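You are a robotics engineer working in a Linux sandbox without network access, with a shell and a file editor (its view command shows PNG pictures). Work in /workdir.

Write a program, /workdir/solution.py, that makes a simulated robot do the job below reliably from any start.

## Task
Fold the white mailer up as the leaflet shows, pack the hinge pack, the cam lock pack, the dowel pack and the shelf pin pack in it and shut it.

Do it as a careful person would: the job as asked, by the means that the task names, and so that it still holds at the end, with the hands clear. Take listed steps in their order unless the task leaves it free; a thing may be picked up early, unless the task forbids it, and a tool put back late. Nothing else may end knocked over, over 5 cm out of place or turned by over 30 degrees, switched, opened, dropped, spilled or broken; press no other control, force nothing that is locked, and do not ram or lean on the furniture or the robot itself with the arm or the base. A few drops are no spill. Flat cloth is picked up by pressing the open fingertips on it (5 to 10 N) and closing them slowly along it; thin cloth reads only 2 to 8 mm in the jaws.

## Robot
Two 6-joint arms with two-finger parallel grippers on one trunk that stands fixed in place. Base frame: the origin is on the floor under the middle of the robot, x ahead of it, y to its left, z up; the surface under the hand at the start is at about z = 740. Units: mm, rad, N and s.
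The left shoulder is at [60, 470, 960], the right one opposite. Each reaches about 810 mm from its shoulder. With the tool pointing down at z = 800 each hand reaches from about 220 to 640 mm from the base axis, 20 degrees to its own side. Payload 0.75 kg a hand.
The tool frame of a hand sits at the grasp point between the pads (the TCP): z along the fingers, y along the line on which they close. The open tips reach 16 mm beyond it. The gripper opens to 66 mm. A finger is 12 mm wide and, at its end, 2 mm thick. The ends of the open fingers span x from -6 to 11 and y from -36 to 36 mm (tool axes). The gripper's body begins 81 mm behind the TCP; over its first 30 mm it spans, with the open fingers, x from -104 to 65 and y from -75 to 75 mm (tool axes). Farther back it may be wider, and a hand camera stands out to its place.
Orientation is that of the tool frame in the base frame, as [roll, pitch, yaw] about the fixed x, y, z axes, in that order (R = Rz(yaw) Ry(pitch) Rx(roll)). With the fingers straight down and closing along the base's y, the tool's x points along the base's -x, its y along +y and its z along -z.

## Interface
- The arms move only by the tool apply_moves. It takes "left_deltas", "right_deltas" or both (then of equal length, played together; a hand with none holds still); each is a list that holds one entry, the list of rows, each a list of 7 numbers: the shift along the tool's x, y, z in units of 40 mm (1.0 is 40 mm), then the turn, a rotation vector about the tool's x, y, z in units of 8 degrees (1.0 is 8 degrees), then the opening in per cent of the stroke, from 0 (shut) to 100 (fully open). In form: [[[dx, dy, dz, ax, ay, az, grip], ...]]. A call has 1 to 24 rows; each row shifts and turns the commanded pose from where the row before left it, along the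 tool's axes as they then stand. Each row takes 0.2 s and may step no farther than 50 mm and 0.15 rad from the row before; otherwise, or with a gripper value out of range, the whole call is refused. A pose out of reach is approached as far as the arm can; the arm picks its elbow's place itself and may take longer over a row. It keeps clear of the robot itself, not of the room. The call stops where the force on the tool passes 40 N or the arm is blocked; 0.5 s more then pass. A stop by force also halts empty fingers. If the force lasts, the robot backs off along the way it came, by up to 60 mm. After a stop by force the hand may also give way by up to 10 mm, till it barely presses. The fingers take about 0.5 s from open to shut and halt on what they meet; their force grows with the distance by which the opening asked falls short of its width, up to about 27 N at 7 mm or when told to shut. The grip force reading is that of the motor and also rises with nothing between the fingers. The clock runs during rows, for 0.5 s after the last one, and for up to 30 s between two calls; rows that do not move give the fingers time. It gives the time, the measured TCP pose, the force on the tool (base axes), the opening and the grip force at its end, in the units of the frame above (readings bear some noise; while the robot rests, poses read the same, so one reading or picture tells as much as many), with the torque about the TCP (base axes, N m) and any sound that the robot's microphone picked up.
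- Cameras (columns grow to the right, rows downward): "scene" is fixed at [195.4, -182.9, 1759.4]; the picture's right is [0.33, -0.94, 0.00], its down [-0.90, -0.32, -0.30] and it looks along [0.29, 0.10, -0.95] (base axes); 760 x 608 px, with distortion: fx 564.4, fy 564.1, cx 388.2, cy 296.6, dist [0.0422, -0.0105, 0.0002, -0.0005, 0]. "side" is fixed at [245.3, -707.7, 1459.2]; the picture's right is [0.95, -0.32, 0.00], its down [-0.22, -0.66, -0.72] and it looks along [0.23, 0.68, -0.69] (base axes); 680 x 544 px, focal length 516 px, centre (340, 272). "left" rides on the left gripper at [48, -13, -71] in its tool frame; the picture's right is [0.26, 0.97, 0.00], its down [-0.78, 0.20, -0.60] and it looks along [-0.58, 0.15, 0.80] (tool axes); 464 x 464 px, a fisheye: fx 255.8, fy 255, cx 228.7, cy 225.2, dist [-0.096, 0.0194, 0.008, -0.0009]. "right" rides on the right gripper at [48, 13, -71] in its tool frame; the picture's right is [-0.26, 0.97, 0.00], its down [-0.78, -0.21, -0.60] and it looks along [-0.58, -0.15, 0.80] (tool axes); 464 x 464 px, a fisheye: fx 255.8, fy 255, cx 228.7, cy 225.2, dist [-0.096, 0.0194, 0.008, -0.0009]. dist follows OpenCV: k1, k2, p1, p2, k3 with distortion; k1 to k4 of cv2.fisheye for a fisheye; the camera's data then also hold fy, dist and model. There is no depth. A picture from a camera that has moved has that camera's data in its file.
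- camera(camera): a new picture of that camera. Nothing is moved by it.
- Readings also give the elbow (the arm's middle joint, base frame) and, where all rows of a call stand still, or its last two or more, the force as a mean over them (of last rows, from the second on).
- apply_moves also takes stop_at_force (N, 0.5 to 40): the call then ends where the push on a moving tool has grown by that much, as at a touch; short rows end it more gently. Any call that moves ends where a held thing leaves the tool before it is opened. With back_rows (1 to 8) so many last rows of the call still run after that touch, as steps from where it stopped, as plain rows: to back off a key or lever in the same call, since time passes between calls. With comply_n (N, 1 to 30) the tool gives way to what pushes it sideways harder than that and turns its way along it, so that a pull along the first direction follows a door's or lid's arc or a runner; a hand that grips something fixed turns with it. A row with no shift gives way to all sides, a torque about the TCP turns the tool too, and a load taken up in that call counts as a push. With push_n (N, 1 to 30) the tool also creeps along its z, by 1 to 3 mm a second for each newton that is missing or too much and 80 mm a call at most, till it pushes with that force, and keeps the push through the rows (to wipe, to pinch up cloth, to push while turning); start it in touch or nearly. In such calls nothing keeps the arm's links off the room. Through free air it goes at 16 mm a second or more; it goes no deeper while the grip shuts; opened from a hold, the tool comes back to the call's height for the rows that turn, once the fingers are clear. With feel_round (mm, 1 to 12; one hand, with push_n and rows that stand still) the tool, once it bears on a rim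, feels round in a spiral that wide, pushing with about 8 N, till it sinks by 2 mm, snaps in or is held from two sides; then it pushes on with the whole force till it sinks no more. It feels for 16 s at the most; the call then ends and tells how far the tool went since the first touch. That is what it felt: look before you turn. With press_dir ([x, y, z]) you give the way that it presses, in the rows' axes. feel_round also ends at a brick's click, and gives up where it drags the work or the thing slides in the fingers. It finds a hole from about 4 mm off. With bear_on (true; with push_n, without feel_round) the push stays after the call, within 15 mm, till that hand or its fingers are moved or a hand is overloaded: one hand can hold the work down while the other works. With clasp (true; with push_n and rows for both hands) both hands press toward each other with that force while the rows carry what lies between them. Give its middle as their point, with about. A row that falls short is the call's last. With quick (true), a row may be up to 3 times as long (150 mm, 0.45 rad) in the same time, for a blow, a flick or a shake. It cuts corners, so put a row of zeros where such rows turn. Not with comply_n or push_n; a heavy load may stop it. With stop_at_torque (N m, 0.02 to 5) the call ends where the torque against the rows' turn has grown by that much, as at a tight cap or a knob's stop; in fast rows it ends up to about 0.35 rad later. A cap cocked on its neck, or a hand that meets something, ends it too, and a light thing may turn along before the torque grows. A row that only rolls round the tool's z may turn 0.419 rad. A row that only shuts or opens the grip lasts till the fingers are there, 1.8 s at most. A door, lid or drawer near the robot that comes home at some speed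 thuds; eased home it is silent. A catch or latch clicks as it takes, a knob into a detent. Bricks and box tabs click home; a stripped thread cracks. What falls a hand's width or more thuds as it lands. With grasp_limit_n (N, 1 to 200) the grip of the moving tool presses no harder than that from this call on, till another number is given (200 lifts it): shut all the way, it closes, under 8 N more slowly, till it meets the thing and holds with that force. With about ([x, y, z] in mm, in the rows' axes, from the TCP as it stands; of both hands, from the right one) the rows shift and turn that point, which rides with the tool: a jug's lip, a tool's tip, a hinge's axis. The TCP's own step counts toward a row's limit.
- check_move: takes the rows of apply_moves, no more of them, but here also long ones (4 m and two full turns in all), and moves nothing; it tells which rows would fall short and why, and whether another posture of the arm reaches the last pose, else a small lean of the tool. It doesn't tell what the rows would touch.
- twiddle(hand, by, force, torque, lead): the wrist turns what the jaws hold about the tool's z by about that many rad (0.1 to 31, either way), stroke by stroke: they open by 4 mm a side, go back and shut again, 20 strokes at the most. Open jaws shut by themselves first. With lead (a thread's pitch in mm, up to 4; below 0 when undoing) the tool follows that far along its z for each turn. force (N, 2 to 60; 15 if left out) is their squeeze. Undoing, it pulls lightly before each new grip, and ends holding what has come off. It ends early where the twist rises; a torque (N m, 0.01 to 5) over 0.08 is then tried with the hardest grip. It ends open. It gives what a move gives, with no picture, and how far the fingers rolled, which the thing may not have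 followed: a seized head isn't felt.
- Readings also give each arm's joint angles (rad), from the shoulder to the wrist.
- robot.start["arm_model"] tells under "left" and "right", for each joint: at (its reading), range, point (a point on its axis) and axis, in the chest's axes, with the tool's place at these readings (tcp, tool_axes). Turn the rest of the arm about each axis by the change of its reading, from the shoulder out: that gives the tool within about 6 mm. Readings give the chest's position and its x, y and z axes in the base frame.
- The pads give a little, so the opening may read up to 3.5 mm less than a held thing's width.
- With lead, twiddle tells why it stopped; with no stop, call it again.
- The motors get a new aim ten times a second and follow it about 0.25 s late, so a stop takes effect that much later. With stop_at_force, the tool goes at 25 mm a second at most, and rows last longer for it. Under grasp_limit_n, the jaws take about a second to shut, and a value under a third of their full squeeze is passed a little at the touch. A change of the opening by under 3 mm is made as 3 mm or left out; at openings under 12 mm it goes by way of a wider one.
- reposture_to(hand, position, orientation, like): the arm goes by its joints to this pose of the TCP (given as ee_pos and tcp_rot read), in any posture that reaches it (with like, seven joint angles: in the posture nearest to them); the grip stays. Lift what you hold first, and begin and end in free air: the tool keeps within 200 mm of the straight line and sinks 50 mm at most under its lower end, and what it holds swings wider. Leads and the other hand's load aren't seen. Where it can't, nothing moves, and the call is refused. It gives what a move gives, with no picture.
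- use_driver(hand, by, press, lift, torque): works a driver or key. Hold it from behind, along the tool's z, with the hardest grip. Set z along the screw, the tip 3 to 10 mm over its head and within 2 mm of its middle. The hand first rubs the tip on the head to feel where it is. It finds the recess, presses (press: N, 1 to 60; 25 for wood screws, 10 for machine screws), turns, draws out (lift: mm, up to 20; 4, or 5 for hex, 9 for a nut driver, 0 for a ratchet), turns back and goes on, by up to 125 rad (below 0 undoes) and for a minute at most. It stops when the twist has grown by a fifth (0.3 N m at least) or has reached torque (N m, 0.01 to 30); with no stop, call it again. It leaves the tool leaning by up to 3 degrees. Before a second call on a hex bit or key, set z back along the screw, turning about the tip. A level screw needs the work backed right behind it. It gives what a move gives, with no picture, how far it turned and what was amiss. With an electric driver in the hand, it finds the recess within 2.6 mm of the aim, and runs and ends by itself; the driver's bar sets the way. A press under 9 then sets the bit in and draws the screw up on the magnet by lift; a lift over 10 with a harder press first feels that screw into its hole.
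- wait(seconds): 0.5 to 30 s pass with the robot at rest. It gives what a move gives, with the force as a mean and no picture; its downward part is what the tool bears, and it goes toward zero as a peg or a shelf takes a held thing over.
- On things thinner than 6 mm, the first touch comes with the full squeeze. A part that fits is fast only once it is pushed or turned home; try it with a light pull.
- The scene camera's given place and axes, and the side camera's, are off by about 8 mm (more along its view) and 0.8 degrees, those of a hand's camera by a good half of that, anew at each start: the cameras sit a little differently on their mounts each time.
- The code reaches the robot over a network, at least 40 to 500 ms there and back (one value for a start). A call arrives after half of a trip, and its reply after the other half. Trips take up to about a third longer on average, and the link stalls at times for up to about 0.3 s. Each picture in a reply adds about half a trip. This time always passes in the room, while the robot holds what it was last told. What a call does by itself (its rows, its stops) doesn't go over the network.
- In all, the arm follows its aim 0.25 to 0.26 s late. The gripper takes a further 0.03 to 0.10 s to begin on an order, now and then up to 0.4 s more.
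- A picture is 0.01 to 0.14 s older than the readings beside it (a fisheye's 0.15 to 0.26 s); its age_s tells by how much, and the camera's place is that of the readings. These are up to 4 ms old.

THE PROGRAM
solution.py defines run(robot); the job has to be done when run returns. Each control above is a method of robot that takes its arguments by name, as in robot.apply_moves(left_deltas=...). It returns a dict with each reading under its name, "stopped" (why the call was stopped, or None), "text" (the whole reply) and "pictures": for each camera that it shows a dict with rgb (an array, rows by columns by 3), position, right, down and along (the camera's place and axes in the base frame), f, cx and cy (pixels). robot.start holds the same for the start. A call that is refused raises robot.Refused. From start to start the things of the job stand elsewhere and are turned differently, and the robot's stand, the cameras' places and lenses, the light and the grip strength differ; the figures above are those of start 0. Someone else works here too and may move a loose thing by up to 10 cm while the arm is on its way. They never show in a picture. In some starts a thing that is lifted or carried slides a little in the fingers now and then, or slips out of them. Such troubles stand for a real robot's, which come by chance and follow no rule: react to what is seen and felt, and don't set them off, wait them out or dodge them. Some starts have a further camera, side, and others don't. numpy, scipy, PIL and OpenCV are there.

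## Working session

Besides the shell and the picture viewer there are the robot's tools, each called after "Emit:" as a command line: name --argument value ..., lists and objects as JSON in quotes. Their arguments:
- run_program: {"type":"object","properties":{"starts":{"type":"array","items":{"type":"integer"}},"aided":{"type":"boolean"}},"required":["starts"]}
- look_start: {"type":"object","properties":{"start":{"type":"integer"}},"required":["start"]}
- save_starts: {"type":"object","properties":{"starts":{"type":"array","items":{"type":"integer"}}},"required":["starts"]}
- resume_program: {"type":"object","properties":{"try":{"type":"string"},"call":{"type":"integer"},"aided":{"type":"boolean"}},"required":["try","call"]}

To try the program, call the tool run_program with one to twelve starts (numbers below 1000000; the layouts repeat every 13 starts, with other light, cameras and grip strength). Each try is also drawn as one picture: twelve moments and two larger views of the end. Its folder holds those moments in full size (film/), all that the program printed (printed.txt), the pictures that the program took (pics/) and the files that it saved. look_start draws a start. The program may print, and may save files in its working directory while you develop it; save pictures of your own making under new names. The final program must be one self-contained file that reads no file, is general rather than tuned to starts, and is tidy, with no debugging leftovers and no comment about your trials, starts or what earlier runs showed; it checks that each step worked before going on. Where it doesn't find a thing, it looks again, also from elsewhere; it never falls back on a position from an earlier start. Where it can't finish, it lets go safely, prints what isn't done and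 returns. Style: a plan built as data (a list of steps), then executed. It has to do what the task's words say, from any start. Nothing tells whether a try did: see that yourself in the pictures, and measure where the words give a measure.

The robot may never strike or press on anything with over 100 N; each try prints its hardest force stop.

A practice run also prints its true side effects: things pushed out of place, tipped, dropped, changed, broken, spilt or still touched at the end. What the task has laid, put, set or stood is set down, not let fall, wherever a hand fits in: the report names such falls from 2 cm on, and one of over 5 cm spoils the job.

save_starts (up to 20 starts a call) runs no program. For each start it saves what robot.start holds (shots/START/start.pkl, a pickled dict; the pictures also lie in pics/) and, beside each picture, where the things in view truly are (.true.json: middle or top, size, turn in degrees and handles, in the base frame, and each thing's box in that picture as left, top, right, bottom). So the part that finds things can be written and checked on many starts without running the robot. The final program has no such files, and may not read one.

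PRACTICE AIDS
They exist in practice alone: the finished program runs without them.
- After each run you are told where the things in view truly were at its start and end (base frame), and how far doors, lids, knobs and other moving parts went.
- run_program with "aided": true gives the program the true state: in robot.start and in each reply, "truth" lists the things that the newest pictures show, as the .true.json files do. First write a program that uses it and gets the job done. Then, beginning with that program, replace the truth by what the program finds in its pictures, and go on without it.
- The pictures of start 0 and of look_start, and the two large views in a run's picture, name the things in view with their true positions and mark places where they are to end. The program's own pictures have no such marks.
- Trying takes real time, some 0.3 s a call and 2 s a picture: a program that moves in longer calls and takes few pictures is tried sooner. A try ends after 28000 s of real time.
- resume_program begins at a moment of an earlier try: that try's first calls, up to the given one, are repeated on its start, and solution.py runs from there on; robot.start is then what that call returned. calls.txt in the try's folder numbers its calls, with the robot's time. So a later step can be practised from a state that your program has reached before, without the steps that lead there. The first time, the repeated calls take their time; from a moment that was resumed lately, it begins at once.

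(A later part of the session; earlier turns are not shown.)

```bash
cd /workdir; sed -n 354,366p solution.py; echo ......; sed -n 620,1130p solution.py
```

```text
        fit = least_squares(misfit, np.zeros(6), loss='cauchy', f_scale=reach / 4, x_scale=POSE_SCALE)
        pose = nudged(pose, fit.x)
    return pose, fit.jac[:-6].T @ fit.jac[:-6], int(np.sum(np.abs(fit.fun[:-6]) < 0.7))


def camera_from_blank(view, mailer, search):
    """The true pose of a camera, from its picture of the flat blank. search: degrees to try."""
    white, clear = card_images(view)
    points, normals = outline_samples()
    points, normals = mailer.at(points), mailer.along(normals)
    pose = view.p, view.R
    for step, count in ((2.0, int(search / 2)), (0.7, 2 if search else 0)):
        angles = np.radians(step * np.arange(-count, count + 1))
......
def pack_images(view, name):
    """How much each pixel has of the carton's colour, and how much of its label's white."""
    log = np.log(cv2.GaussianBlur(view.rgb.astype(np.float32), (0, 0), 0.7) + 12)
    chroma, light = -np.diff(log, axis=2), log[..., 2]
    table = (np.linalg.norm(chroma - (0.12, 0.15), axis=2) < 0.14) & (log[..., 0] > np.log(80))
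    if table.mean() < 0.01:
        table[:] = True
    colour = np.array(PACKS[name][1], np.float32)
    offset = chroma - np.median(chroma[table], 0)
    share = offset @ colour / (colour @ colour) - 0.8 * np.abs(offset @ (colour[::-1] * (1, -1))) / (colour @ colour)
    floor = 0.36 if colour.sum() < -0.5 else 0.12
    tint = np.clip((share - floor) / 0.45, 0, 1).astype(np.float32)
    return tint, np.clip((light - np.median(light[table])) / 0.45, 0, 1) * (1 - tint)


def pack_scores(view, images, name, poses, level):
    """How well a carton with a white label, at each of these poses, explains the picture."""
    length, width, height = PACKS[name][0]
    along = np.linspace(-0.85, 0.85, 7)
    normals = np.repeat([(1.0, 0), (-1, 0), (0, 1), (0, -1)], len(along), 0)
    edge = (normals + np.abs(normals[:, ::-1]) * np.tile(along, 4)[:, None]) * (length / 2, width / 2)
    turn = np.exp(1j * poses[:, 2:])
    edge, normals = (poses[:, :1] + 1j * poses[:, 1:2]) + turn * (edge @ (1, 1j)), turn * (normals @ (1, 1j))
    facing = ((view.p[0] + 1j * view.p[1] - edge) / normals).real > 0

    def seen(image, outward, rise):
        flat = edge + outward * normals
        points = np.stack([flat.real, flat.imag, np.broadcast_to(TABLE + level + rise * height, flat.shape)], -1)
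        return pixels_at(image, view.project(points)).mean(1)

    tint, white = images
    return (0.5 * seen(tint, -1.6, 1.0) + 0.5 * seen(tint, -1.0, 1 - 0.75 * facing) - 0.8 * seen(tint, 3.0, 1.0 - facing)
            + 0.3 * seen(white, -5.5, 1.0) - 0.4 * seen(tint, -5.5, 1.0) - 0.2 * seen(white, 3.0, 1.0 - facing))


def find_pack(view, name, levels=(0.0,)):
    """The best match for a pack in a picture, lying at one of these heights above the table, or None."""
    images = pack_images(view, name)
    count, _, stats, middles = cv2.connectedComponentsWithStats(cv2.dilate((images[0] > 0.4).astype(np.uint8), np.ones((5, 5))))
    best = None
    for k in 1 + np.argsort(-stats[1:, cv2.CC_STAT_AREA])[:8]:
        for level in levels:
            x, y, _ = view.on_plane(middles[k:k + 1], TABLE + level + 12)[0]
            if not (WORKTOP[0][0] < x < WORKTOP[0][1] and WORKTOP[1][0] < y < WORKTOP[1][1]):
                continue
            pose = np.array([x, y, 0.0])
            for step, turn, counts in ((4.0, 12.0, (6, 6, 7)), (1.5, 4.0, (3, 3, 3)), (0.5, 1.0, (2, 2, 3))):
                grid = np.stack(np.meshgrid(*[np.arange(-n, n + 1) for n in counts]), -1).reshape(-1, 3)
                poses = pose + grid * (step, step, np.radians(turn))
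                scores = pack_scores(view, images, name, poses, level)
                pose = poses[np.argmax(scores)]
            if best is None or scores.max() > best.score:
                best = Pack(*pose, level, scores.max())
    return best if best and best.score > 0.3 else None


# ---------------------------------------------------------------- moving
TIP = np.array([2.8, 0.0, 16.0])
STIFFNESS = np.array([75.0, 250, 220, 25, 85, 15])
FRICTION = np.array([0.15, 0.95, 0.75, 0.04, 0.12, 0.06])
SOFTNESS = np.array([[0, 2.5, 2.6, 8, 14, 0], [3.5, 10.5, 7.7, 3.5, 2.5, 5.5]]).T / 1000
SOFTNESS_SPREAD = np.array([[1, 1, 1, 6, 8, 1], [1, 2.5, 2, 2, 1, 3]]).T / 1000

# A way point: the middle of the finger ends, the tool's axes, the opening in mm, mm per row to get there,
# and the force with which the fingers push on what they touch there.
Way = namedtuple('Way', 'p R grip pace push', defaults=(None, 30.0, (0.0, 0.0, 0.0)))


def backed(way, distance, pace=30.0):
    """The same pose, drawn back along the fingers."""
    return Way(way.p - distance * way.R[:, 2], way.R, way.grip, pace)


def lifted(way, height, pace=30.0):
    return Way(way.p + height * UP, way.R, way.grip, pace)


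def parked(hand):
    return Way(np.array([290.0, -480 * SIDE[hand], 985.0]), DOWN, 66.0, 40.0)


class Arm:
    """One arm, with what has been learnt about the errors of its readings and the softness of its joints."""

    def __init__(self, hand, start):
        self.hand = hand
        tool, view = pose_of(start, hand), View(start['pictures'][hand])
        self.given_mount = tool[1].T @ (view.p - tool[0]), tool[1].T @ view.R
        self.errors, self.clear = np.zeros(18), None
        self.command = tool
        self.reading = self.aim = joints_of(start, hand)
        self.drag, self.trim, self.push = np.zeros(6), np.zeros(6), np.zeros(3)
        self.softness, self.rests = SOFTNESS.copy(), []
        self.grip, self.lost = 66.0, True

    def tool(self, q, errors=None):
        e = self.errors if errors is None else errors
        p, R = fk(self.hand, q + e[:6])
        lean, base = rexp(e[9:12]), shoulder(self.hand)
        return lean @ (p - base) + base + e[6:9], lean @ R

    def mount(self, errors=None):
        return nudged(self.given_mount, (self.errors if errors is None else errors)[12:])

    def camera(self, q, errors=None):
        (p, R), (m, M) = self.tool(q, errors), self.mount(errors)
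        return p + R @ m, R @ M

    def tip(self, q=None):
        p, R = self.tool(self.reading if q is None else q)
        return Way(p + R @ TIP, R, self.grip)

    def joints(self, p, R):
        lean, base = rexp(self.errors[9:12]), shoulder(self.hand)
        return ik(self.hand, lean.T @ (p - R @ TIP - base - self.errors[6:9]) + base, lean.T @ R) - self.errors[:6]

    def room(self, p, R):
        """The smallest distance (rad) of any joint from its stop or of the wrist from lying straight."""
        q = self.joints(p, R)
        if np.linalg.norm(self.tip(q).p - p) > 0.5:
            return -1.0
        return min(np.min(q - Q_LOW), np.min(Q_HIGH - q), q[4] - 0.15)

    def learn_softness(self):
        """From a rest in free air: how far each joint sags under load and lags behind its command."""
        self.rests.append((weight_torques(self.hand, self.reading), -self.drag, self.reading - ik(self.hand, *self.command)))
        load, lag, miss = np.transpose(self.rests, (1, 2, 0))
        for j in range(6):
            rows = np.vstack([np.column_stack([load[j], lag[j]]) / 0.002, np.diag(1 / SOFTNESS_SPREAD[j])])
            self.softness[j] = np.linalg.lstsq(rows, np.r_[miss[j] / 0.002, SOFTNESS[j] / SOFTNESS_SPREAD[j]], rcond=None)[0]

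    def restart(self):
        """After a stop the command is only known roughly, from where the arm has sagged to."""
        self.command = fk(self.hand, self.reading - self.softness[:, 0] * weight_torques(self.hand, self.reading))
        self.aim, self.drag, self.push, self.lost = self.reading, np.zeros(6), np.zeros(3), True

    def track(self, ways):
        """Joint angles, opening and push for each row along the way points. The wrist turns as its joints allow."""
        rows, last = [], self.tip(self.aim)._replace(push=self.push)
        for way in ways:
            grip = last.grip if way.grip is None else way.grip
            q0, q1 = self.joints(last.p, last.R), self.joints(way.p, way.R)
            turn = max(np.linalg.norm(rlog(last.R.T @ way.R)), 0.9 * np.max(np.abs(q1 - q0)[3:]))
            count = int(np.ceil(max(np.linalg.norm(way.p - last.p), 300 * turn, 1e-3) / way.pace))
            for u in np.arange(1, count + 1) / count:
                rows.append((self.joints(last.p + u * (way.p - last.p), self.tool(q0 + u * (q1 - q0))[1]), grip,
                             (1 - u) * np.asarray(last.push) + u * np.asarray(way.push)))
            last = way._replace(grip=grip)
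        return rows

    def row(self, q, grip, push):
        """The interface's row toward these joint angles, led by as much as weight, friction and push take away."""
        self.drag = np.clip(self.drag + (q - self.aim) / 0.0012, -1, 1)
        self.aim, self.grip, self.push = q, grip, push
        points, axes, p, R = chain(self.hand, q)
        torques = np.cross(axes, p + R @ TIP - points) @ push / 1000 + FRICTION * self.drag
        slack = np.maximum(self.softness[:, 1] - FRICTION / STIFFNESS, 0)
        lead = (torques / STIFFNESS + slack * np.clip(torques / FRICTION, -1, 1) + self.trim
                - self.softness[:, 0] * weight_torques(self.hand, q))
        p, R = fk(self.hand, np.clip(q + lead, Q_LOW, Q_HIGH))
        p0, R0 = self.command
        shift, turn = R0.T @ (p - p0), rlog(R0.T @ R)
        shift, turn = shift * min(1, 49 / (np.linalg.norm(shift) + 1e-9)), turn * min(1, 0.148 / (np.linalg.norm(turn) + 1e-9))
        self.command = p0 + R0 @ shift, R0 @ rexp(turn)
        return [float(v) for v in (*(shift / 40), *(np.degrees(turn) / 8), np.clip(grip / 0.66, 0, 100))]


class Body:
    """Both arms and the cameras."""

    def __init__(self, robot):
        self.robot, self.reply, self.clicks = robot, robot.start, 0
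        self.arms = {hand: Arm(hand, robot.start) for hand in HANDS}
        self.fixed = {name: None for name in ('scene', 'side') if name in robot.start['pictures']}

    def call(self, control, **arguments):
        """Gives why the call ended early, or None."""
        try:
            self.reply = getattr(self.robot, control)(**arguments)
        except self.robot.Refused as refusal:
            stop = 'refused: %s' % refusal
        else:
            stop = self.reply['stopped'] or ('a pose is out of reach' if 'out of reach' in self.reply['text'] else None)
            self.clicks += sum(line.count('click') for line in self.reply['text'].splitlines() if 'heard' in line)
        for hand, arm in self.arms.items():
            arm.reading = joints_of(self.reply, hand)
            if stop:
                arm.restart()
        return stop

    def reposture(self, hand, way):
        """Goes by the joints, which also makes the commanded pose known."""
        arm = self.arms[hand]
        q = arm.joints(way.p, way.R)
        p, R = fk(hand, q)
        stop = self.call('reposture_to', hand=hand, position=p.tolist(), like=np.insert(q, 2, 0.0).tolist(),
                         orientation=Rot.from_matrix(R).as_euler('xyz').tolist())
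        if stop:
            raise Mishap(stop)
        arm.command, arm.aim, arm.drag, arm.lost = (p, R), q, np.zeros(6), False

    def move(self, squeeze=None, carrying=False, **ways):
        """Takes hands along their way points. Unless something is being carried, card may slide out of the jaws."""
        tracks = {hand: self.arms[hand].track(path) for hand, path in ways.items()}
        options, slides_left = {} if squeeze is None else {'grasp_limit_n': squeeze}, 0 if carrying else 4
        while any(tracks.values()):
            rests = {hand: (arm.aim, arm.grip, arm.push) for hand, arm in self.arms.items()}
            count = min(24, max(map(len, tracks.values())))
            chunks = {hand: (track + [track[-1] if track else rests[hand]] * count)[:count] for hand, track in tracks.items()}
            stop = self.call('apply_moves', **options, **{
                hand + '_deltas': [[self.arms[hand].row(*row) for row in chunk]] for hand, chunk in chunks.items()})
            if stop and not (slides_left and 'held thing' in stop):
                raise Mishap(stop)
            if stop:
                slides_left -= 1
                done = int(re.search(r'row (\d+)|$', self.reply['text']).group(1) or count) - 1
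                tracks = {hand: [chunks[hand][done]] * 2 + tracks[hand][done:] if hand in chunks else [rests[hand]] * 2 for hand in HANDS}
            else:
                tracks = {hand: track[count:] for hand, track in tracks.items()}

    def opening(self, hand):
        return self.reply[hand + '_opening']

    def look(self, camera):
        picture = self.robot.camera(camera=camera)['pictures'][camera]
        if camera in self.arms:
            arm = self.arms[camera]
            return View(picture, arm.camera(arm.reading), arm.clear)
        return View(picture, self.fixed[camera])

    def look_round(self):
        """Pictures of the table: from the fixed cameras, then from ever new places with the hands."""
        self.move(**{hand: [parked(hand)] for hand in HANDS})
        yield from map(self.look, self.fixed)
        for x, y, z in ((330.0, 470.0, 985.0), (460.0, 330.0, 1010.0), (300.0, 260.0, 1010.0)):
            self.move(**{hand: [Way(np.array([x, -y * SIDE[hand], z]), ry(-0.4) @ DOWN, 66.0, 40.0)] * 2 for hand in HANDS})
            yield from map(self.look, HANDS)


# ---------------------------------------------------------------- calibrating on the flat blank
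ARM_SPREAD = np.r_[0.02, 0.02, 0.02, 0.07, 0.07, 0.07, 6, 6, 3, 0.005, 0.005, 0.002, 4, 4, 4.5, 0.006, 0.006, 0.006]
CAMERA_SPREAD = np.r_[8, 8, 12, 0.012, 0.012, 0.012]


def whitener(information, floor):
    spread = 0.3 ** 2 * np.linalg.inv(information + np.diag(1e-6 / POSE_SCALE ** 2)) + np.diag(np.square(floor))
    return np.linalg.inv(np.linalg.cholesky(spread))


class Calibration:
    """Joins pictures of the blank and of the fingers into the errors of the arms and the cameras."""

    def __init__(self, body, mailer):
        self.body, self.mailer = body, mailer
        self.sightings, self.mounts, self.given = [], [], {}

    def add_blank(self, camera, view, search):
        pose, information, count = camera_from_blank(view, self.mailer, search)
        if count < 90:
            return False
        if camera in self.body.arms:
            q, floor = self.body.arms[camera].reading, [0.3] * 3 + [0.0012] * 3
        else:
            q, floor = None, [0.1] * 3 + [0.0001] * 3
            self.given.setdefault(camera, (view.p, view.R))
        self.sightings.append((camera, q, self.mailer.frame(), pose, whitener(information, floor)))
        return True

    def add_fingers(self, hand, view):
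        pose, information, count = camera_from_fingers(view, self.body.arms[hand].mount(), self.body.opening(hand))
        if count >= 30:
            self.mounts.append((hand, pose, whitener(information, [0.5] * 3 + [0.004] * 3)))

    def solve(self):
        arms, cameras = self.body.arms, list(self.given)

        def unpack(x):
            errors = {hand: x[3 + 18 * i:21 + 18 * i] * ARM_SPREAD for i, hand in enumerate(HANDS)}
            fixed = {c: nudged(self.given[c], x[39 + 6 * i:45 + 6 * i] * CAMERA_SPREAD) for i, c in enumerate(cameras)}
            return Mailer(x[0], x[1], x[2] / 100), errors, fixed

        def misfit(x):
            mailer, errors, fixed = unpack(x)
            p, R = mailer.frame()
            parts = [x[3:]]
            for camera, q, (p0, R0), seen, weight in self.sightings:
                c, C = fixed[camera] if q is None else arms[camera].camera(q, errors[camera])
                parts.append(weight @ pose_gap((p0 + R0 @ R.T @ (c - p), R0 @ R.T @ C), seen))
            for hand, seen, weight in self.mounts:
                parts.append(weight @ pose_gap(arms[hand].mount(errors[hand]), seen))
            return np.concatenate(parts)

        x = np.r_[self.mailer.x, self.mailer.y, self.mailer.yaw * 100, np.zeros(36 + 6 * len(cameras))]
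        x = least_squares(misfit, x).x
        fit = least_squares(misfit, x, loss='soft_l1', f_scale=2.0)
        self.mailer, errors, fixed = unpack(fit.x)
        self.body.fixed.update(fixed)
        for hand in HANDS:
            arms[hand].errors = errors[hand]


def survey_ways(arm, mailer):
    """Poses with very different wrist angles from which the hand camera sees the blank."""
    s, ways = SIDE[arm.hand], []
    middle = mailer.at((0, 50, 0))
    for turn, lean, tilt, distance in ((0.9, 0.35, 0.0, 250), (0.0, 0.15, 0.35, 200), (-0.3, 0.0, 0.2, 130), (0.8, 0.1, -0.4, 170),
                                          (1.9, 0.15, 0.25, 160), (1.7, 0.55, -0.1, 130), (1.1, -0.2, 0.0, 120)):
        R = rz(s * turn) @ ry(-lean) @ rx(s * tilt) @ DOWN
        p = middle - R @ [-0.42, 0, 0.9] * distance
        p[0], p[2] = max(p[0], 260), max(p[2], 850)
        while arm.room(p, R) < 0.1 and np.linalg.norm(p - middle) < 400:
            p = p + 10 * unit(shoulder(arm.hand) + [200, 0, 0] - p)
        if arm.room(p, R) >= 0.1:
            ways.append(Way(p, R, 66.0, 40.0))
    return ways


def calibrate(job):
    """Finds the blank and takes it as a gauge for the arms and the cameras."""
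    body = job.body
    body.fixed = dict.fromkeys(body.fixed)
    for hand, arm in body.arms.items():
        arm.errors = np.zeros(18)
        body.reposture(hand, parked(hand))
    mailer = next((mailer for mailer, share in map(find_blank, body.look_round()) if share > 0.4), None)
    if mailer is None:
        raise Mishap('the flat mailer was not found')
    body.move(**{hand: [parked(hand)] for hand in HANDS})
    calibration = Calibration(body, mailer)
    if not any(calibration.add_blank('scene', body.look('scene'), search) for search in (0, 2)):
        raise Mishap('the scene camera does not show the mailer')
    calibration.solve()
    if 'side' in body.fixed:
        calibration.add_blank('side', body.look('side'), 0)
    for hand, arm in body.arms.items():
        views, sightings = [], 0
        for way in survey_ways(arm, calibration.mailer):
            body.move(**{hand: [way] * 3})
            arm.learn_softness()
            views.append(body.look(hand))
            if len(views) <= 2:
                calibration.add_fingers(hand, views[-1])
            sightings += calibration.add_blank(hand, views[-1], 6 if sightings else 12)
            calibration.solve()
        body.move(**{hand: [parked(hand)]})
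        arm.clear = clear_of_hand(views)
        now, clarity = follow_mailer([body.look('scene')], calibration.mailer, {})
        if sightings < 4 or clarity < LEAST_CLARITY or not now.lies_at(calibration.mailer, 2.5, 1.0):
            raise Mishap('the mailer did not stay in place and in sight')
    job.mailer = calibration.mailer


# ---------------------------------------------------------------- working round the mailer
CHISEL = np.array([(x, y, 0) for x in (-5.0, 5.0) for y in (0.0, 2.0)])
ASKEW, SQUARE = Mailer(350, 0, np.radians(-104)), Mailer(370, 0, np.radians(-90))


class Side:
    """The mailer as one hand sees it: x outward on that hand's side, y toward the lid, z above the table."""

    def __init__(self, mailer, hand):
        self.origin = np.array([mailer.x, mailer.y, TABLE])
        self.axes = rz(mailer.yaw) @ np.diag([SIDE[hand], 1.0, 1.0])

    def way(self, point, wrist, camera, grip=0.0, finger=None, pace=30.0, press=None, force=0.0):
        """Brings the finger ends, or the end of the finger on one side, to a point. With press, it is the
        corner that leads in that direction, and the hand pushes that way with the force."""
        R = aimed(-self.axes @ np.asarray(wrist, float), self.axes @ np.asarray(camera, float))
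        p, push = self.origin + self.axes @ np.asarray(point, float), np.zeros(3)
        signs = (1, -1) if finger is None else (np.sign(R[:, 1] @ self.axes @ np.asarray(finger, float)),)
        if finger is not None:
            p = p - R[:, 1] * signs[0] * grip / 2
        if press is not None:
            direction = self.axes @ unit(press)
            p = p - direction * max(np.max(CHISEL * [1, s, 1] @ R.T @ direction) for s in signs)
            push = force * direction
        return Way(p, R, grip, pace, push)

    def place_of(self, way):
        return (way.p - self.origin) @ self.axes

    def spatula(self, point, elevation, turn, pace=10.0, press=None, force=0.0):
        """The lower finger of the open hand, held flat."""
        wrist = leaning(90 - elevation, heading(turn))
        return self.way(point, wrist, np.cross(wrist, UP), 60.0, -UP, pace, press, force)


def on_panel(panel, folds, x, y, face=-1.0):
    """A point on a panel's outer (-1) or inner (1) face as a hand's side sees it, and the direction into the card."""
    shape = Mailer(0, 0, 0, folds)
    return shape.at((x, y, face * CARD / 2), panel) - TABLE * UP, shape.along(UP, panel)


class Job:
    """What is known of the mailer and the packs, and the moves that all steps share."""

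    def __init__(self, robot):
        self.body, self.mailer, self.attempt = Body(robot), None, 0
        self.locked, self.packs, self.stowed = set(), {}, {}

    def side(self, hand):
        return Side(self.mailer, hand)

    def fold(self, name):
        return self.mailer.folds[name]

    def go(self, doing, **moves):
        try:
            self.body.move(**moves)
        except Mishap as mishap:
            raise Mishap('%s: %s' % (doing, mishap)) from None

    def follow(self, doing, hand, ways):
        """Goes from way point to way point against an unknown load, making up for what the arm gives."""
        arm = self.body.arms[hand]
        try:
            for way in ways:
                self.go(doing, **{hand: [way]})
                arm.trim = np.clip(arm.trim + 0.7 * (arm.aim - arm.reading), -0.04, 0.04)
        finally:
            arm.trim = np.zeros(6)

    def dwell(self, seconds):
        self.body.call('wait', seconds=seconds)

    def here(self, hand):
        arm = self.body.arms[hand]
        return arm.tip(arm.aim)

    def ready(self, hand):
        """Beside the mailer, where the hand camera sees it."""
        if self.mailer and self.mailer.lies_at(SQUARE, 130, 25):
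            way = self.side(hand).way((250, -30, 150), leaning(36, (1, -0.15, 0)), (0.3, -1, 0), None, pace=40)
            if self.body.arms[hand].room(way.p, way.R) > 0.05:
                return way
        return parked(hand)

    def toward(self, hand, way):
        """The way to a pose; a wrist that has far to turn does so beside the mailer."""
        arm = self.body.arms[hand]
        if np.max(np.abs(arm.joints(way.p, way.R) - arm.aim)[3:]) < 1.3:
            return [way]
        return self.away(hand, self.here(hand))[:1] + [way._replace(p=self.ready(hand).p, pace=40), way]

    def travel(self, hand, way):
        """The way to a pose above the table, over everything that lies on it."""
        now = self.here(hand)
        if np.linalg.norm(now.p - way.p) < 40 and np.linalg.norm(rlog(now.R.T @ way.R)) < 0.6:
            return [way]
        return [lifted(now, max(TABLE + 120 - now.p[2], 0)), lifted(way, max(TABLE + 120 - way.p[2], 0), 40), way]

    def away(self, hand, way):
        ready = self.ready(hand)
        return [ready._replace(R=way.R), ready]

    def hold(self, hand, point, wrist, camera=-BACK, force=20.0, above=10.0, grip=0.0, level=CARD):
        """Pins the card to the table with the finger ends."""
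        on, now = self.side(hand).way((*point, level), wrist, camera, grip, pace=5, press=-UP), self.here(hand)
        if np.any(self.body.arms[hand].push):
            way_in = [now, backed(now, 10, 10), lifted(backed(now, 10), 50), lifted(on, 60)]
        else:
            way_in = self.toward(hand, backed(on, 120, 40))
        self.go('hold', **{hand: way_in + [lifted(on, above), on, on._replace(push=-UP * force / 2), on._replace(push=-UP * force)]})

    def let_go(self, hand):
        on = self.here(hand)
        self.go('let go', **{hand: [on, backed(on, 10, 10), backed(on, 120)] + self.away(hand, on)})

    def retreat(self):
        """Lets go of everything and draws both hands back."""
        for hand in HANDS:
            with suppress(Mishap):
                self.go('let go', squeeze=200, **{hand: [self.here(hand)._replace(grip=min(self.body.opening(hand) + 24, 66.0))] * 3})
        for hand in HANDS:
            on = self.here(hand)
            for way in (backed(on, 20, 10), backed(on, 90), *self.away(hand, on)):
                with suppress(Mishap):
                    self.go('draw back', **{hand: [way]})
            self.body.reposture(hand, self.ready(hand))

    def observe(self, hopes=None):
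        """Looks at the mailer from above and from both sides. hopes: the folds that have been worked on. Gives the pictures."""
        hopes = {**({'lid': self.fold('lid')} if self.fold('back') > 20 else {}), **(hopes or {})}
        for stand, reach, degrees in ((self.ready, 21, 8), (parked, 120, 40), (self.ready, 21, 8)):
            self.go('look', **{hand: [stand(hand)._replace(grip=66.0)] * 3 for hand in HANDS})
            views = [self.body.look(camera) for camera in ('scene',) + HANDS]
            mailer, clarity = follow_mailer(views, self.mailer, hopes, reach, degrees, self.locked)
            if clarity >= LEAST_CLARITY:
                self.mailer = mailer
                if stand is not parked:
                    break
        else:
            raise Unfinished('the mailer cannot be made out')
        for hand, arm in self.body.arms.items():
            if arm.lost:
                self.body.reposture(hand, self.ready(hand))
        return views


# ---------------------------------------------------------------- moving the mailer
def slide_blank(job, goal):
    """Drags the flat blank along the table under the fingers of both hands."""
    start, ways = job.mailer, {}
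    count = int(max(np.hypot(goal.x - start.x, goal.y - start.y), 150 * abs(goal.yaw - start.yaw)) / 8) + 1
    poses = [Mailer(*pose) for pose in np.linspace((start.x, start.y, start.yaw), (goal.x, goal.y, goal.yaw), count + 1)]
    for hand in HANDS:
        R = aimed((0.1, 0.25 * SIDE[hand], -1), (-1, 0, 0))
        points = np.array([pose.at((125 * SIDE[hand], 48, CARD / 2 + 1)) for pose in poses])
        drag = np.gradient(points, axis=0)
        drag *= 1.6 / np.linalg.norm(drag, axis=1, keepdims=True)
        path = [Way(p, R, 0.0, 20.0, pull - 3 * UP) for p, pull in zip(points, drag)]
```

```bash
cd /workdir; cat dev/steps.py
```

```text
# ---------------------------------------------------------------- moving the mailer
def slide_blank(job, goal):
    """Drags the flat blank along the table under the fingers of both hands."""
    start, ways = job.mailer, {}
    count = int(max(np.hypot(goal.x - start.x, goal.y - start.y), 150 * abs(goal.yaw - start.yaw)) / 8) + 1
    poses = [Mailer(*pose) for pose in np.linspace((start.x, start.y, start.yaw), (goal.x, goal.y, goal.yaw), count + 1)]
    for hand in HANDS:
        R = aimed((0.1, 0.25 * SIDE[hand], -1), (-1, 0, 0))
        points = np.array([pose.at((125 * SIDE[hand], 48, CARD / 2 + 1)) for pose in poses])
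        drag = np.gradient(points, axis=0)
        drag *= 1.6 / np.linalg.norm(drag, axis=1, keepdims=True)
        path = [Way(p, R, 0.0, 20.0, pull - 3 * UP) for p, pull in zip(points, drag)]
        ways[hand] = [lifted(path[0], 100, 40), lifted(path[0], 10), lifted(path[0], 0, 5), path[0]._replace(push=-3 * UP),
                      *path, path[-1], path[-1]]
    job.go('over the blank', **{hand: path[:2] for hand, path in ways.items()})
    job.go('slide', **{hand: path[2:] for hand, path in ways.items()})
    job.mailer = Mailer(goal.x, goal.y, goal.yaw, start.folds)
    job.go('off the blank', **{hand: [lifted(path[-1], 0), lifted(path[-1], 10, 10), lifted(path[-1], 100)] for hand, path in ways.items()})


def front_grip(side, x, grip=0.0, wall=86.0, pivot=56.6, tilt=0.0, rise=0.0, pace=10.0, force=0.0):
    """The jaws round the upright front wall, with the mailer tilted up about a line across it."""
    turn, line = rx(-np.radians(tilt)), pivot * BACK
    point = on_panel('front', {'front': wall}, x, -56.6 - 36, 0.0)[0] + rise * UP
    way = side.way(line + turn @ (point - line), turn @ leaning(90 - wall, -BACK), -OUT, grip, None, pace)
    return way._replace(push=-force * UP)


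def under_flap(side, x):
    """The way to the front wall beneath the overhanging tuck flap."""
    return [side.way((x, y, z), leaning(lean, -BACK), -heading(turn), 32.0, pace=pace)
            for y, z, lean, turn, pace in ((-80, 80, 22, 12, 40), (-62, 76, 24, 12, 12), (-57, 48, 16, 7, 12))]


def pinch_front(job, hand, x, wall=86.0):
    side, locked = job.side(hand), 'right inner' in job.locked
    around = front_grip(side, x, 32.0 if locked else 44.0, wall, pace=12)
    way_in = under_flap(side, x) if locked else [lifted(around, 70, 40)]
    job.go('pinch the front wall', **{hand: job.toward(hand, way_in[0]) + way_in[1:] + [around]
                                      + [around._replace(grip=20.0)] * 2 + [around._replace(grip=0.0)] * 3})


def hold_front(job, hand, x=35.0):
    """Pinches the front wall and bears down on it."""
    pinch_front(job, hand, x, 92.0)
    job.go('bear down', **{hand: [front_grip(job.side(hand), x, wall=92.0, force=force) for force in (7, 14)]})


def off_front(job, hand):
    side, on, locked = job.side(hand), job.here(hand), 'right inner' in job.locked
    off = on._replace(grip=32.0 if locked else 40.0)
    way_out = under_flap(side, side.place_of(on)[0])[::-1] if locked else [lifted(off, 60, 20)]
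    job.go('off the front wall', **{hand: [on, on._replace(grip=14.0), off, off] + way_out
                                    + (job.away(hand, way_out[-1]) if locked else [job.ready(hand)])})


def lift_front(job, hand, pivot, degrees, x=24.0):
    """Lifts the mailer by its pinched front wall, so that a finger can get under its flaps. Gives the way down again."""
    side = job.side(hand)
    arc = [front_grip(side, x, pivot=pivot, tilt=tilt, pace=12) for tilt in np.linspace(0, degrees, 4)[1:]]
    job.go('lift the mailer', carrying=True, **{hand: arc})
    return arc[-2::-1] + [front_grip(side, x, rise=8), front_grip(side, x, pace=3)]


def shift_mailer(job, goal, hand='left'):
    pinch_front(job, hand, 24.0)
    job.mailer = Mailer(goal.x, goal.y, goal.yaw, job.mailer.folds)
    job.go('set the mailer down', **{hand: lift_front(job, hand, 56.6, 5)})
    off_front(job, hand)


def bring_mailer(job, goal):
    """Moves the mailer to where the hands can work on it, unless it lies there."""
    for _ in range(4):
        if job.mailer.lies_at(goal, 17, 7):
            return
        (slide_blank if job.fold('front') < 70 else shift_mailer)(job, goal)
        job.observe()
    raise Mishap('the mailer would not move to its place')


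# ---------------------------------------------------------------- folding the tray
def catch_ear(job, hand, hover):
    """Bends a flat front ear up so that it keeps a gap beneath it: one finger presses on the wall beside it,
    the other closes on its cut edge, hovering just above the table, and the hand tilts about the first."""
    side = job.side(hand)

    def way(degrees, width=66.0, grip=66.0, push=0.0, pace=8.0):
        return side.way((85, -79, CARD), leaning(-degrees, OUT), -BACK, width, -OUT, pace, -UP, push)._replace(grip=grip)

    for level in np.degrees((hover + np.array([0, 0.8, 1.6]) - CARD) / 66):
        job.go('over the ear', **{hand: [lifted(way(level), 60, 40), lifted(way(level), 8), way(level, pace=4),
                                         way(level, push=7), way(level, push=14)]})
        if job.body.reply[hand + '_torque'] @ np.cross(side.axes @ OUT, UP) <= 0:
            break
        job.go('off the table', **{hand: [way(level), lifted(way(level), 8)]})
    job.go('close on the ear', squeeze=6, **{hand: [way(level, 62, 52, 14)] + [way(level, 59, 52, 14)] * 4})
    width = job.body.opening(hand)
    job.go('tilt', **{hand: [way(8, width, 52, 14, 6), way(32, width - 1, 50, 14, 12)]})
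    job.go('off the ear', squeeze=200, **{hand: [way(32, width, 58, 4), way(32), way(32), lifted(way(16), 25, 20), lifted(way(0), 60)]})


def raise_front(job, hand):
    """Slips a finger under an ear and on under the front wall, and lifts that."""
    ear, other = hand + ' front ear', OTHER[hand]
    for hover in (0.6, 0.0, 1.2):
        if job.fold(ear) < 8:
            catch_ear(job, hand, hover)
            job.observe({ear: 16})
    if job.fold(ear) < 8:
        raise Mishap('an ear could not be lifted off the table')
    side = job.side(hand)

    def sweep(angle, pace, force):
        point, normal = on_panel('front', {'front': angle}, 76, -103.6)
        return side.spatula(point, 35, 10, pace, normal, force)

    job.hold(other, (104, -20), leaning(25, OUT), force=15)
    job.go('under the ear', **{hand: [side.spatula((x, -101.6, z + job.attempt), 35, 10, pace) for x, z, pace in (
        (175, 50, 35), (158, 9, 15), (150, 5, 6), (130, 4, 6), (76, 4, 7))]})
    job.hold(other, (-40, -32), leaning(30, (1, 0.5, 0)), above=25)
    job.go('lift the front wall', **{hand: [sweep(a, 8, 6) for a in (15, 30, 45, 60, 75, 88, 94, 94)]})
    job.go('ease off', **{hand: [sweep(75, 12, 3), sweep(55, 12, 0), sweep(40, 12, 0), backed(sweep(40, 12, 0), 90, 20), job.ready(hand)]})
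    job.let_go(other)


def straighten_ear(job, hand):
    """One finger holds the front wall upright while the other bends its ear back."""
    side = job.side(hand)

    def fork(y, turn, pace=8):
        return side.way((66, y, 39), UP, np.cross(heading(turn), UP), 66.0, -heading(turn), pace)

    job.go('astride the ear', **{hand: [lifted(fork(-108, 42), 60, 40), fork(-108, 42, 12)]})
    job.go('twist', **{hand: [fork(-85, 36), fork(-68, 16), fork(-67, -4, 12)]})
    job.dwell(4)
    job.go('untwist', **{hand: [fork(-68, 16, 16), fork(-85, 30, 12), fork(-104, 36, 12), lifted(fork(-104, 36), 50)]})


def set_front(job, hand):
    """Bends the front wall so far over that it springs back to upright."""
    side, wrist, upto = job.side(hand), leaning(25, OUT), 140 + 3 * job.attempt

    def over(angle, force, pace=8):
        point, normal = on_panel('front', {'front': angle}, 28, -56.6 - 47)
        return side.way(point, wrist, -OUT, pace=pace, press=normal, force=force)

    job.hold(OTHER[hand], (35, 24), leaning(28, OUT), -OUT, 22)
    if job.fold(hand + ' front ear') > 3 and job.fold('front') < 65:
        straighten_ear(job, hand)
    before = side.way((28, -114, 34), wrist, -OUT, pace=12)
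    job.go('before the front wall', **{hand: [lifted(before, 50), before]})
    job.go('push it over', **{hand: [side.way((28, -68, 42), wrist, -OUT, pace=8, press=BACK, force=5), over(105, 7), over(120, 7)]})
    job.go('push it over', **{hand: [over(130, 7), over(upto, 7)]})
    job.dwell(12)
    job.go('ease off', **{hand: [over(a, 0, 12) for a in (120, 100, 80)] + [backed(over(80, 0), 60), job.ready(hand)]})
    job.let_go(OTHER[hand])


def raise_back(job, hand):
    """Lifts the back wall by the lid and bends it so far over that it springs back to upright."""
    side, other, first = job.side(hand), OTHER[hand], 45

    def sweep(angle, pace, force):
        point, normal = on_panel('lid', {'back': angle, 'lid': 4.0 * force}, 60, np.interp(angle, (60, 120), (236, 216)))
        return side.spatula(point, np.interp(angle, (5, 60, 100, 140), (33, 15, 15, 30)),
                            np.interp(angle, (10, 80, 140), (12, 25, 10)), pace, normal, force)

    if job.fold('back') < 22:
        pinch_front(job, other, 24.0)
        way_down = lift_front(job, other, 277, 22)
        job.go('under the lid', carrying=True, **{hand: [side.spatula((x, y, z + job.attempt), 33, 12, pace) for x, y, z, pace in (
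            (140, 250, 70, 40), (105, 240, 6, 15), (62, 234, 4, 8))]})
        job.go('set the mailer down', **{other: way_down})
        off_front(job, other)
        job.hold(other, (0, -15), leaning(14, (1, -0.7, 0)), BACK, 26)
        for part in ((10, 20, 30), (45, 60), (75, 86)):
            job.go('lift the back wall', **{hand: [sweep(a, 16, 2.2) for a in part]})
        job.go('ease off', **{hand: [sweep(a, 25, 0) for a in (75, 60, 45, 36)]})
        job.let_go(other)
    else:
        first = min(job.fold('back') - 12, 45)
        job.go('behind the lid', **{hand: [backed(sweep(first, 20, 0), 130, 40), sweep(first, 20, 0)]})
    job.hold(other, (178, 5), leaning(27, OUT), -OUT, 20, grip=60.0)
    job.go('push it over', **{hand: [sweep(a, 16, np.interp(a, (45, 90), (0, 2.4))) for a in (first, 45, 60, 75, 90, 105, 120, 133, 145)]})
    job.dwell(12)
    job.go('ease off', **{hand: [sweep(a, 25, 0) for a in (135, 120, 105, 90, 76)] + [backed(sweep(76, 20, 0), 110, 30), job.ready(hand)]})
    job.let_go(other)


def turn_ear(job, hand, wall):
    side, name, now = job.side(hand), 'right %s ear' % wall, job.fold('%s %s ear' % (hand, wall))
    end, turns = {'back': (1, (0, -10, -15, -15, -8, -8)), 'front': (-1, (-8, -8, -4, 0, 3, 3))}[wall]

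    def behind(angle, force, pace=9):
        height, lean, turn, camera = (np.interp(angle, (-24, 10, 45, 75, 100, 132), values) for values in (
            (24, 24, 24, 24, 22, 15), (50, 50, 54, 54, 54, 54), turns, (225, 255, 255, 270, 270, 270)))
        point, normal = on_panel(name, {wall: 85, name: angle}, 95 + 40, end * (56.6 + height))
        return side.way(point, leaning(lean, heading(turn)), heading(camera), pace=pace, press=normal, force=force)

    first = behind(min(now - 12, -26), 0, 20)
    job.go('turn an ear in', **{hand: job.toward(hand, backed(first, 70, 40)) + [first]
                                + [behind(a, 2.4) for a in (0, 25, 50, 75, 100, 116, 132 + 3 * job.attempt)]})
    job.dwell(6)
    job.go('ease off', **{hand: [behind(a, 0, 16) for a in (110, 85, 60)] + [backed(behind(60, 0), 70)]})


def turn_ears(job, hand):
    job.hold(OTHER[hand], (25, -8), leaning(13, (1, -0.8, 0)), BACK)
    for wall in ('back', 'front'):
        if job.fold('%s %s ear' % (hand, wall)) < 72:
            turn_ear(job, hand, wall)
    job.go('away', **{hand: [job.ready(hand)]})
    job.let_go(OTHER[hand])


def raise_side(job, hand):
    """Lifts a side flap off the table. The other hand is left holding the front wall upright."""
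    side, other = job.side(hand), OTHER[hand]
    upright = [front_grip(job.side(other), 52.0, wall=91, force=force) for force in (0, 6, 12)]

    def sweep(angle, pace, force):
        point, normal = on_panel('right outer', {'right outer': angle}, 200, -30)
        return side.spatula(point, 33, 0, pace, normal, force)

    pinch_front(job, other, 52.0)
    if job.fold(hand + ' outer') > 36:
        job.go('bear down', **{other: upright})
        return
    way_down = lift_front(job, other, 56.6, 10, 52.0)
    job.go('under the side flap', carrying=True, **{hand: [side.spatula((x, -38, z + job.attempt), 33, 0, pace) for x, z, pace in (
        (260, 70, 40), (240, 8, 15), (200, 7, 8))]})
    job.go('set the mailer down', **{other: way_down + upright})
    job.go('lift the side flap', **{hand: [sweep(a, 12, 3) for a in (15, 30, 45, 60, 75, 92)]})
    job.dwell(4)
    job.go('ease off', **{hand: [sweep(a, 20, 0) for a in (75, 60, 40)] + [backed(sweep(40, 20, 0), 40, 20), job.ready(hand)]})


def roll_over(job, hand):
    """The inner finger takes the side flap up and over the ears. If it is half rolled already, the outer one stands it up first."""
    side = job.side(hand)

    def over(outer, apex, reach, lean, force, grip=50.0, stroke=0.0):
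        top = min(0.75 * apex, 86)
        folds = {'right outer': outer, 'right top': top, 'right inner': apex - top}
        point, normal = on_panel('right inner', folds, 164.4 + reach, -8)
        way = side.way(point, leaning(lean, OUT) - 0.2 * BACK, BACK, grip, -OUT, 6, normal, force)
        return way._replace(push=way.push + side.axes @ Mailer(0, 0, 0, folds).along(OUT, 'right inner') * stroke)

    def against(x, z, lean, grip=46.0, force=0.0):
        return side.way((x, -8, z), leaning(lean, OUT) - 0.2 * BACK, BACK, grip, OUT, 6, -OUT, force)

    if job.fold(hand + ' top') < 25:
        behind = over(26, 0, 40, 12, 0)._replace(pace=20)
        way_in = [lifted(behind, 70), behind]
        way_up = [over(48, 0, 36, 14, 0), over(70, 5, 32, 16, 1.5), over(90, 15, 28, 18, 4), over(90, 40, 24, 18, 6),
                  over(90, 65, 22, 18, 7, stroke=1)]
    else:
        way_in = [lifted(against(156, 43, 12), 70, 40), against(152, 43, 18)]
        way_up = [against(130, 43, 19, 46, 2), against(114, 44, 19, 42, 2), against(101, 49, 18, 32, 2)]
    job.go('behind the side flap', **{hand: job.toward(hand, way_in[0]) + way_in[1:]})
    job.go('roll', **{hand: way_up[:3]})
    job.go('roll', **{hand: way_up[3:] + [over(90, 90, 24, 16, 7, 46, 3)]})


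def stand_back_up(job, hand):
    """Pushes the lid forward till the back wall stands upright, so that the rolled wall can pass it."""
    side = job.side(hand)
    job.go('stand the back wall up', **{hand: [side.way((60, y, z), leaning(35, OUT), -BACK, pace=pace) for y, z, pace in (
        (110, 250, 30), (110, 200, 20), (75, 200, 10), (30, 200, 6))]})
    job.go('off the lid', **{hand: [side.way((60, 90, z), leaning(35, OUT), -BACK, pace=pace) for z, pace in ((200, 10), (260, 20))]
                             + [job.ready(hand)]})


def latch_side(job, hand):
    """The jaws squeeze the rolled wall shut and stroke it down till its tabs click home."""
    side, clicks = job.side(hand), job.body.clicks

    def astride(z, grip, width, force=0.0, lean=0.0):
        return side.way((100.5 - width / 2, -8, z), leaning(lean, OUT) - 0.2 * BACK, BACK, grip, pace=5)._replace(push=-force * UP)

    def squeeze(z):
        return [astride(z, 34, 34), astride(z, 26, 26), astride(z, 0, 20), astride(z, 0, 14)] + [astride(z, 0, 10)] * 4

    def on_top(x, z, force=0.0, pace=5.0):
        return side.way((x, -12, z), leaning(22, -BACK), OUT, pace=pace, press=-UP, force=force)

    job.go('down the inner wall', **{hand: [astride(46, 42, 42, 5, 8), astride(30, 42, 42, 4, 2), astride(18, 42, 42, 2)]
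                                     + [astride(13, 42, 42)] * 2})
    job.go('squeeze', **{hand: squeeze(13)})
    if job.body.opening(hand) > 11.5:
        job.go('squeeze', **{hand: [astride(13, 34, 26)] * 2 + squeeze(7)})
    for top in (13, 34):
        if top > 13:
            job.go('up the wall', **{hand: [astride(top, 22, 16)] + [astride(top, 0, 10)] * 4})
        job.go('stroke', squeeze=7, **{
            hand: [astride(top, 0, 10)] * 2 + [astride(top - 2, 0, 10, 5), astride(8, 0, 10, 9)] + [astride(4, 0, 10, 9)] * 2})
        x = side.place_of(job.body.arms[hand].tip())[0] - 3.0
        job.go('open', squeeze=200, **{hand: [astride(6, 22, 16)] * 3})
        if job.body.clicks > clicks:
            break
    else:
        job.go('off the wall', **{hand: [astride(7, 66, 60)] * 3 + [backed(astride(7, 66, 60), 100, 10)]})
        raise Mishap('the tabs did not click')
    job.go('off the wall', **{hand: [astride(7, 36, 22)] * 2 + [backed(astride(7, 36, 22), 80, 15)]})
    job.go('over the wall', **{hand: [on_top(x, 90, pace=20)]})
    job.follow('press the wall home', hand, [on_top(x, 72, pace=10), on_top(x, 63), on_top(x, 61.5, 10), on_top(x, 61.5, 22)])
    job.go('away', **{hand: [on_top(x, 62), on_top(x, 72), on_top(x, 120, pace=30), job.ready(hand)]})


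def roll_side(job, hand):
    other = OTHER[hand]
    raise_side(job, hand)
    roll_over(job, hand)
    off_front(job, other)
    if not job.locked:
        stand_back_up(job, other)
    latch_side(job, hand)
```

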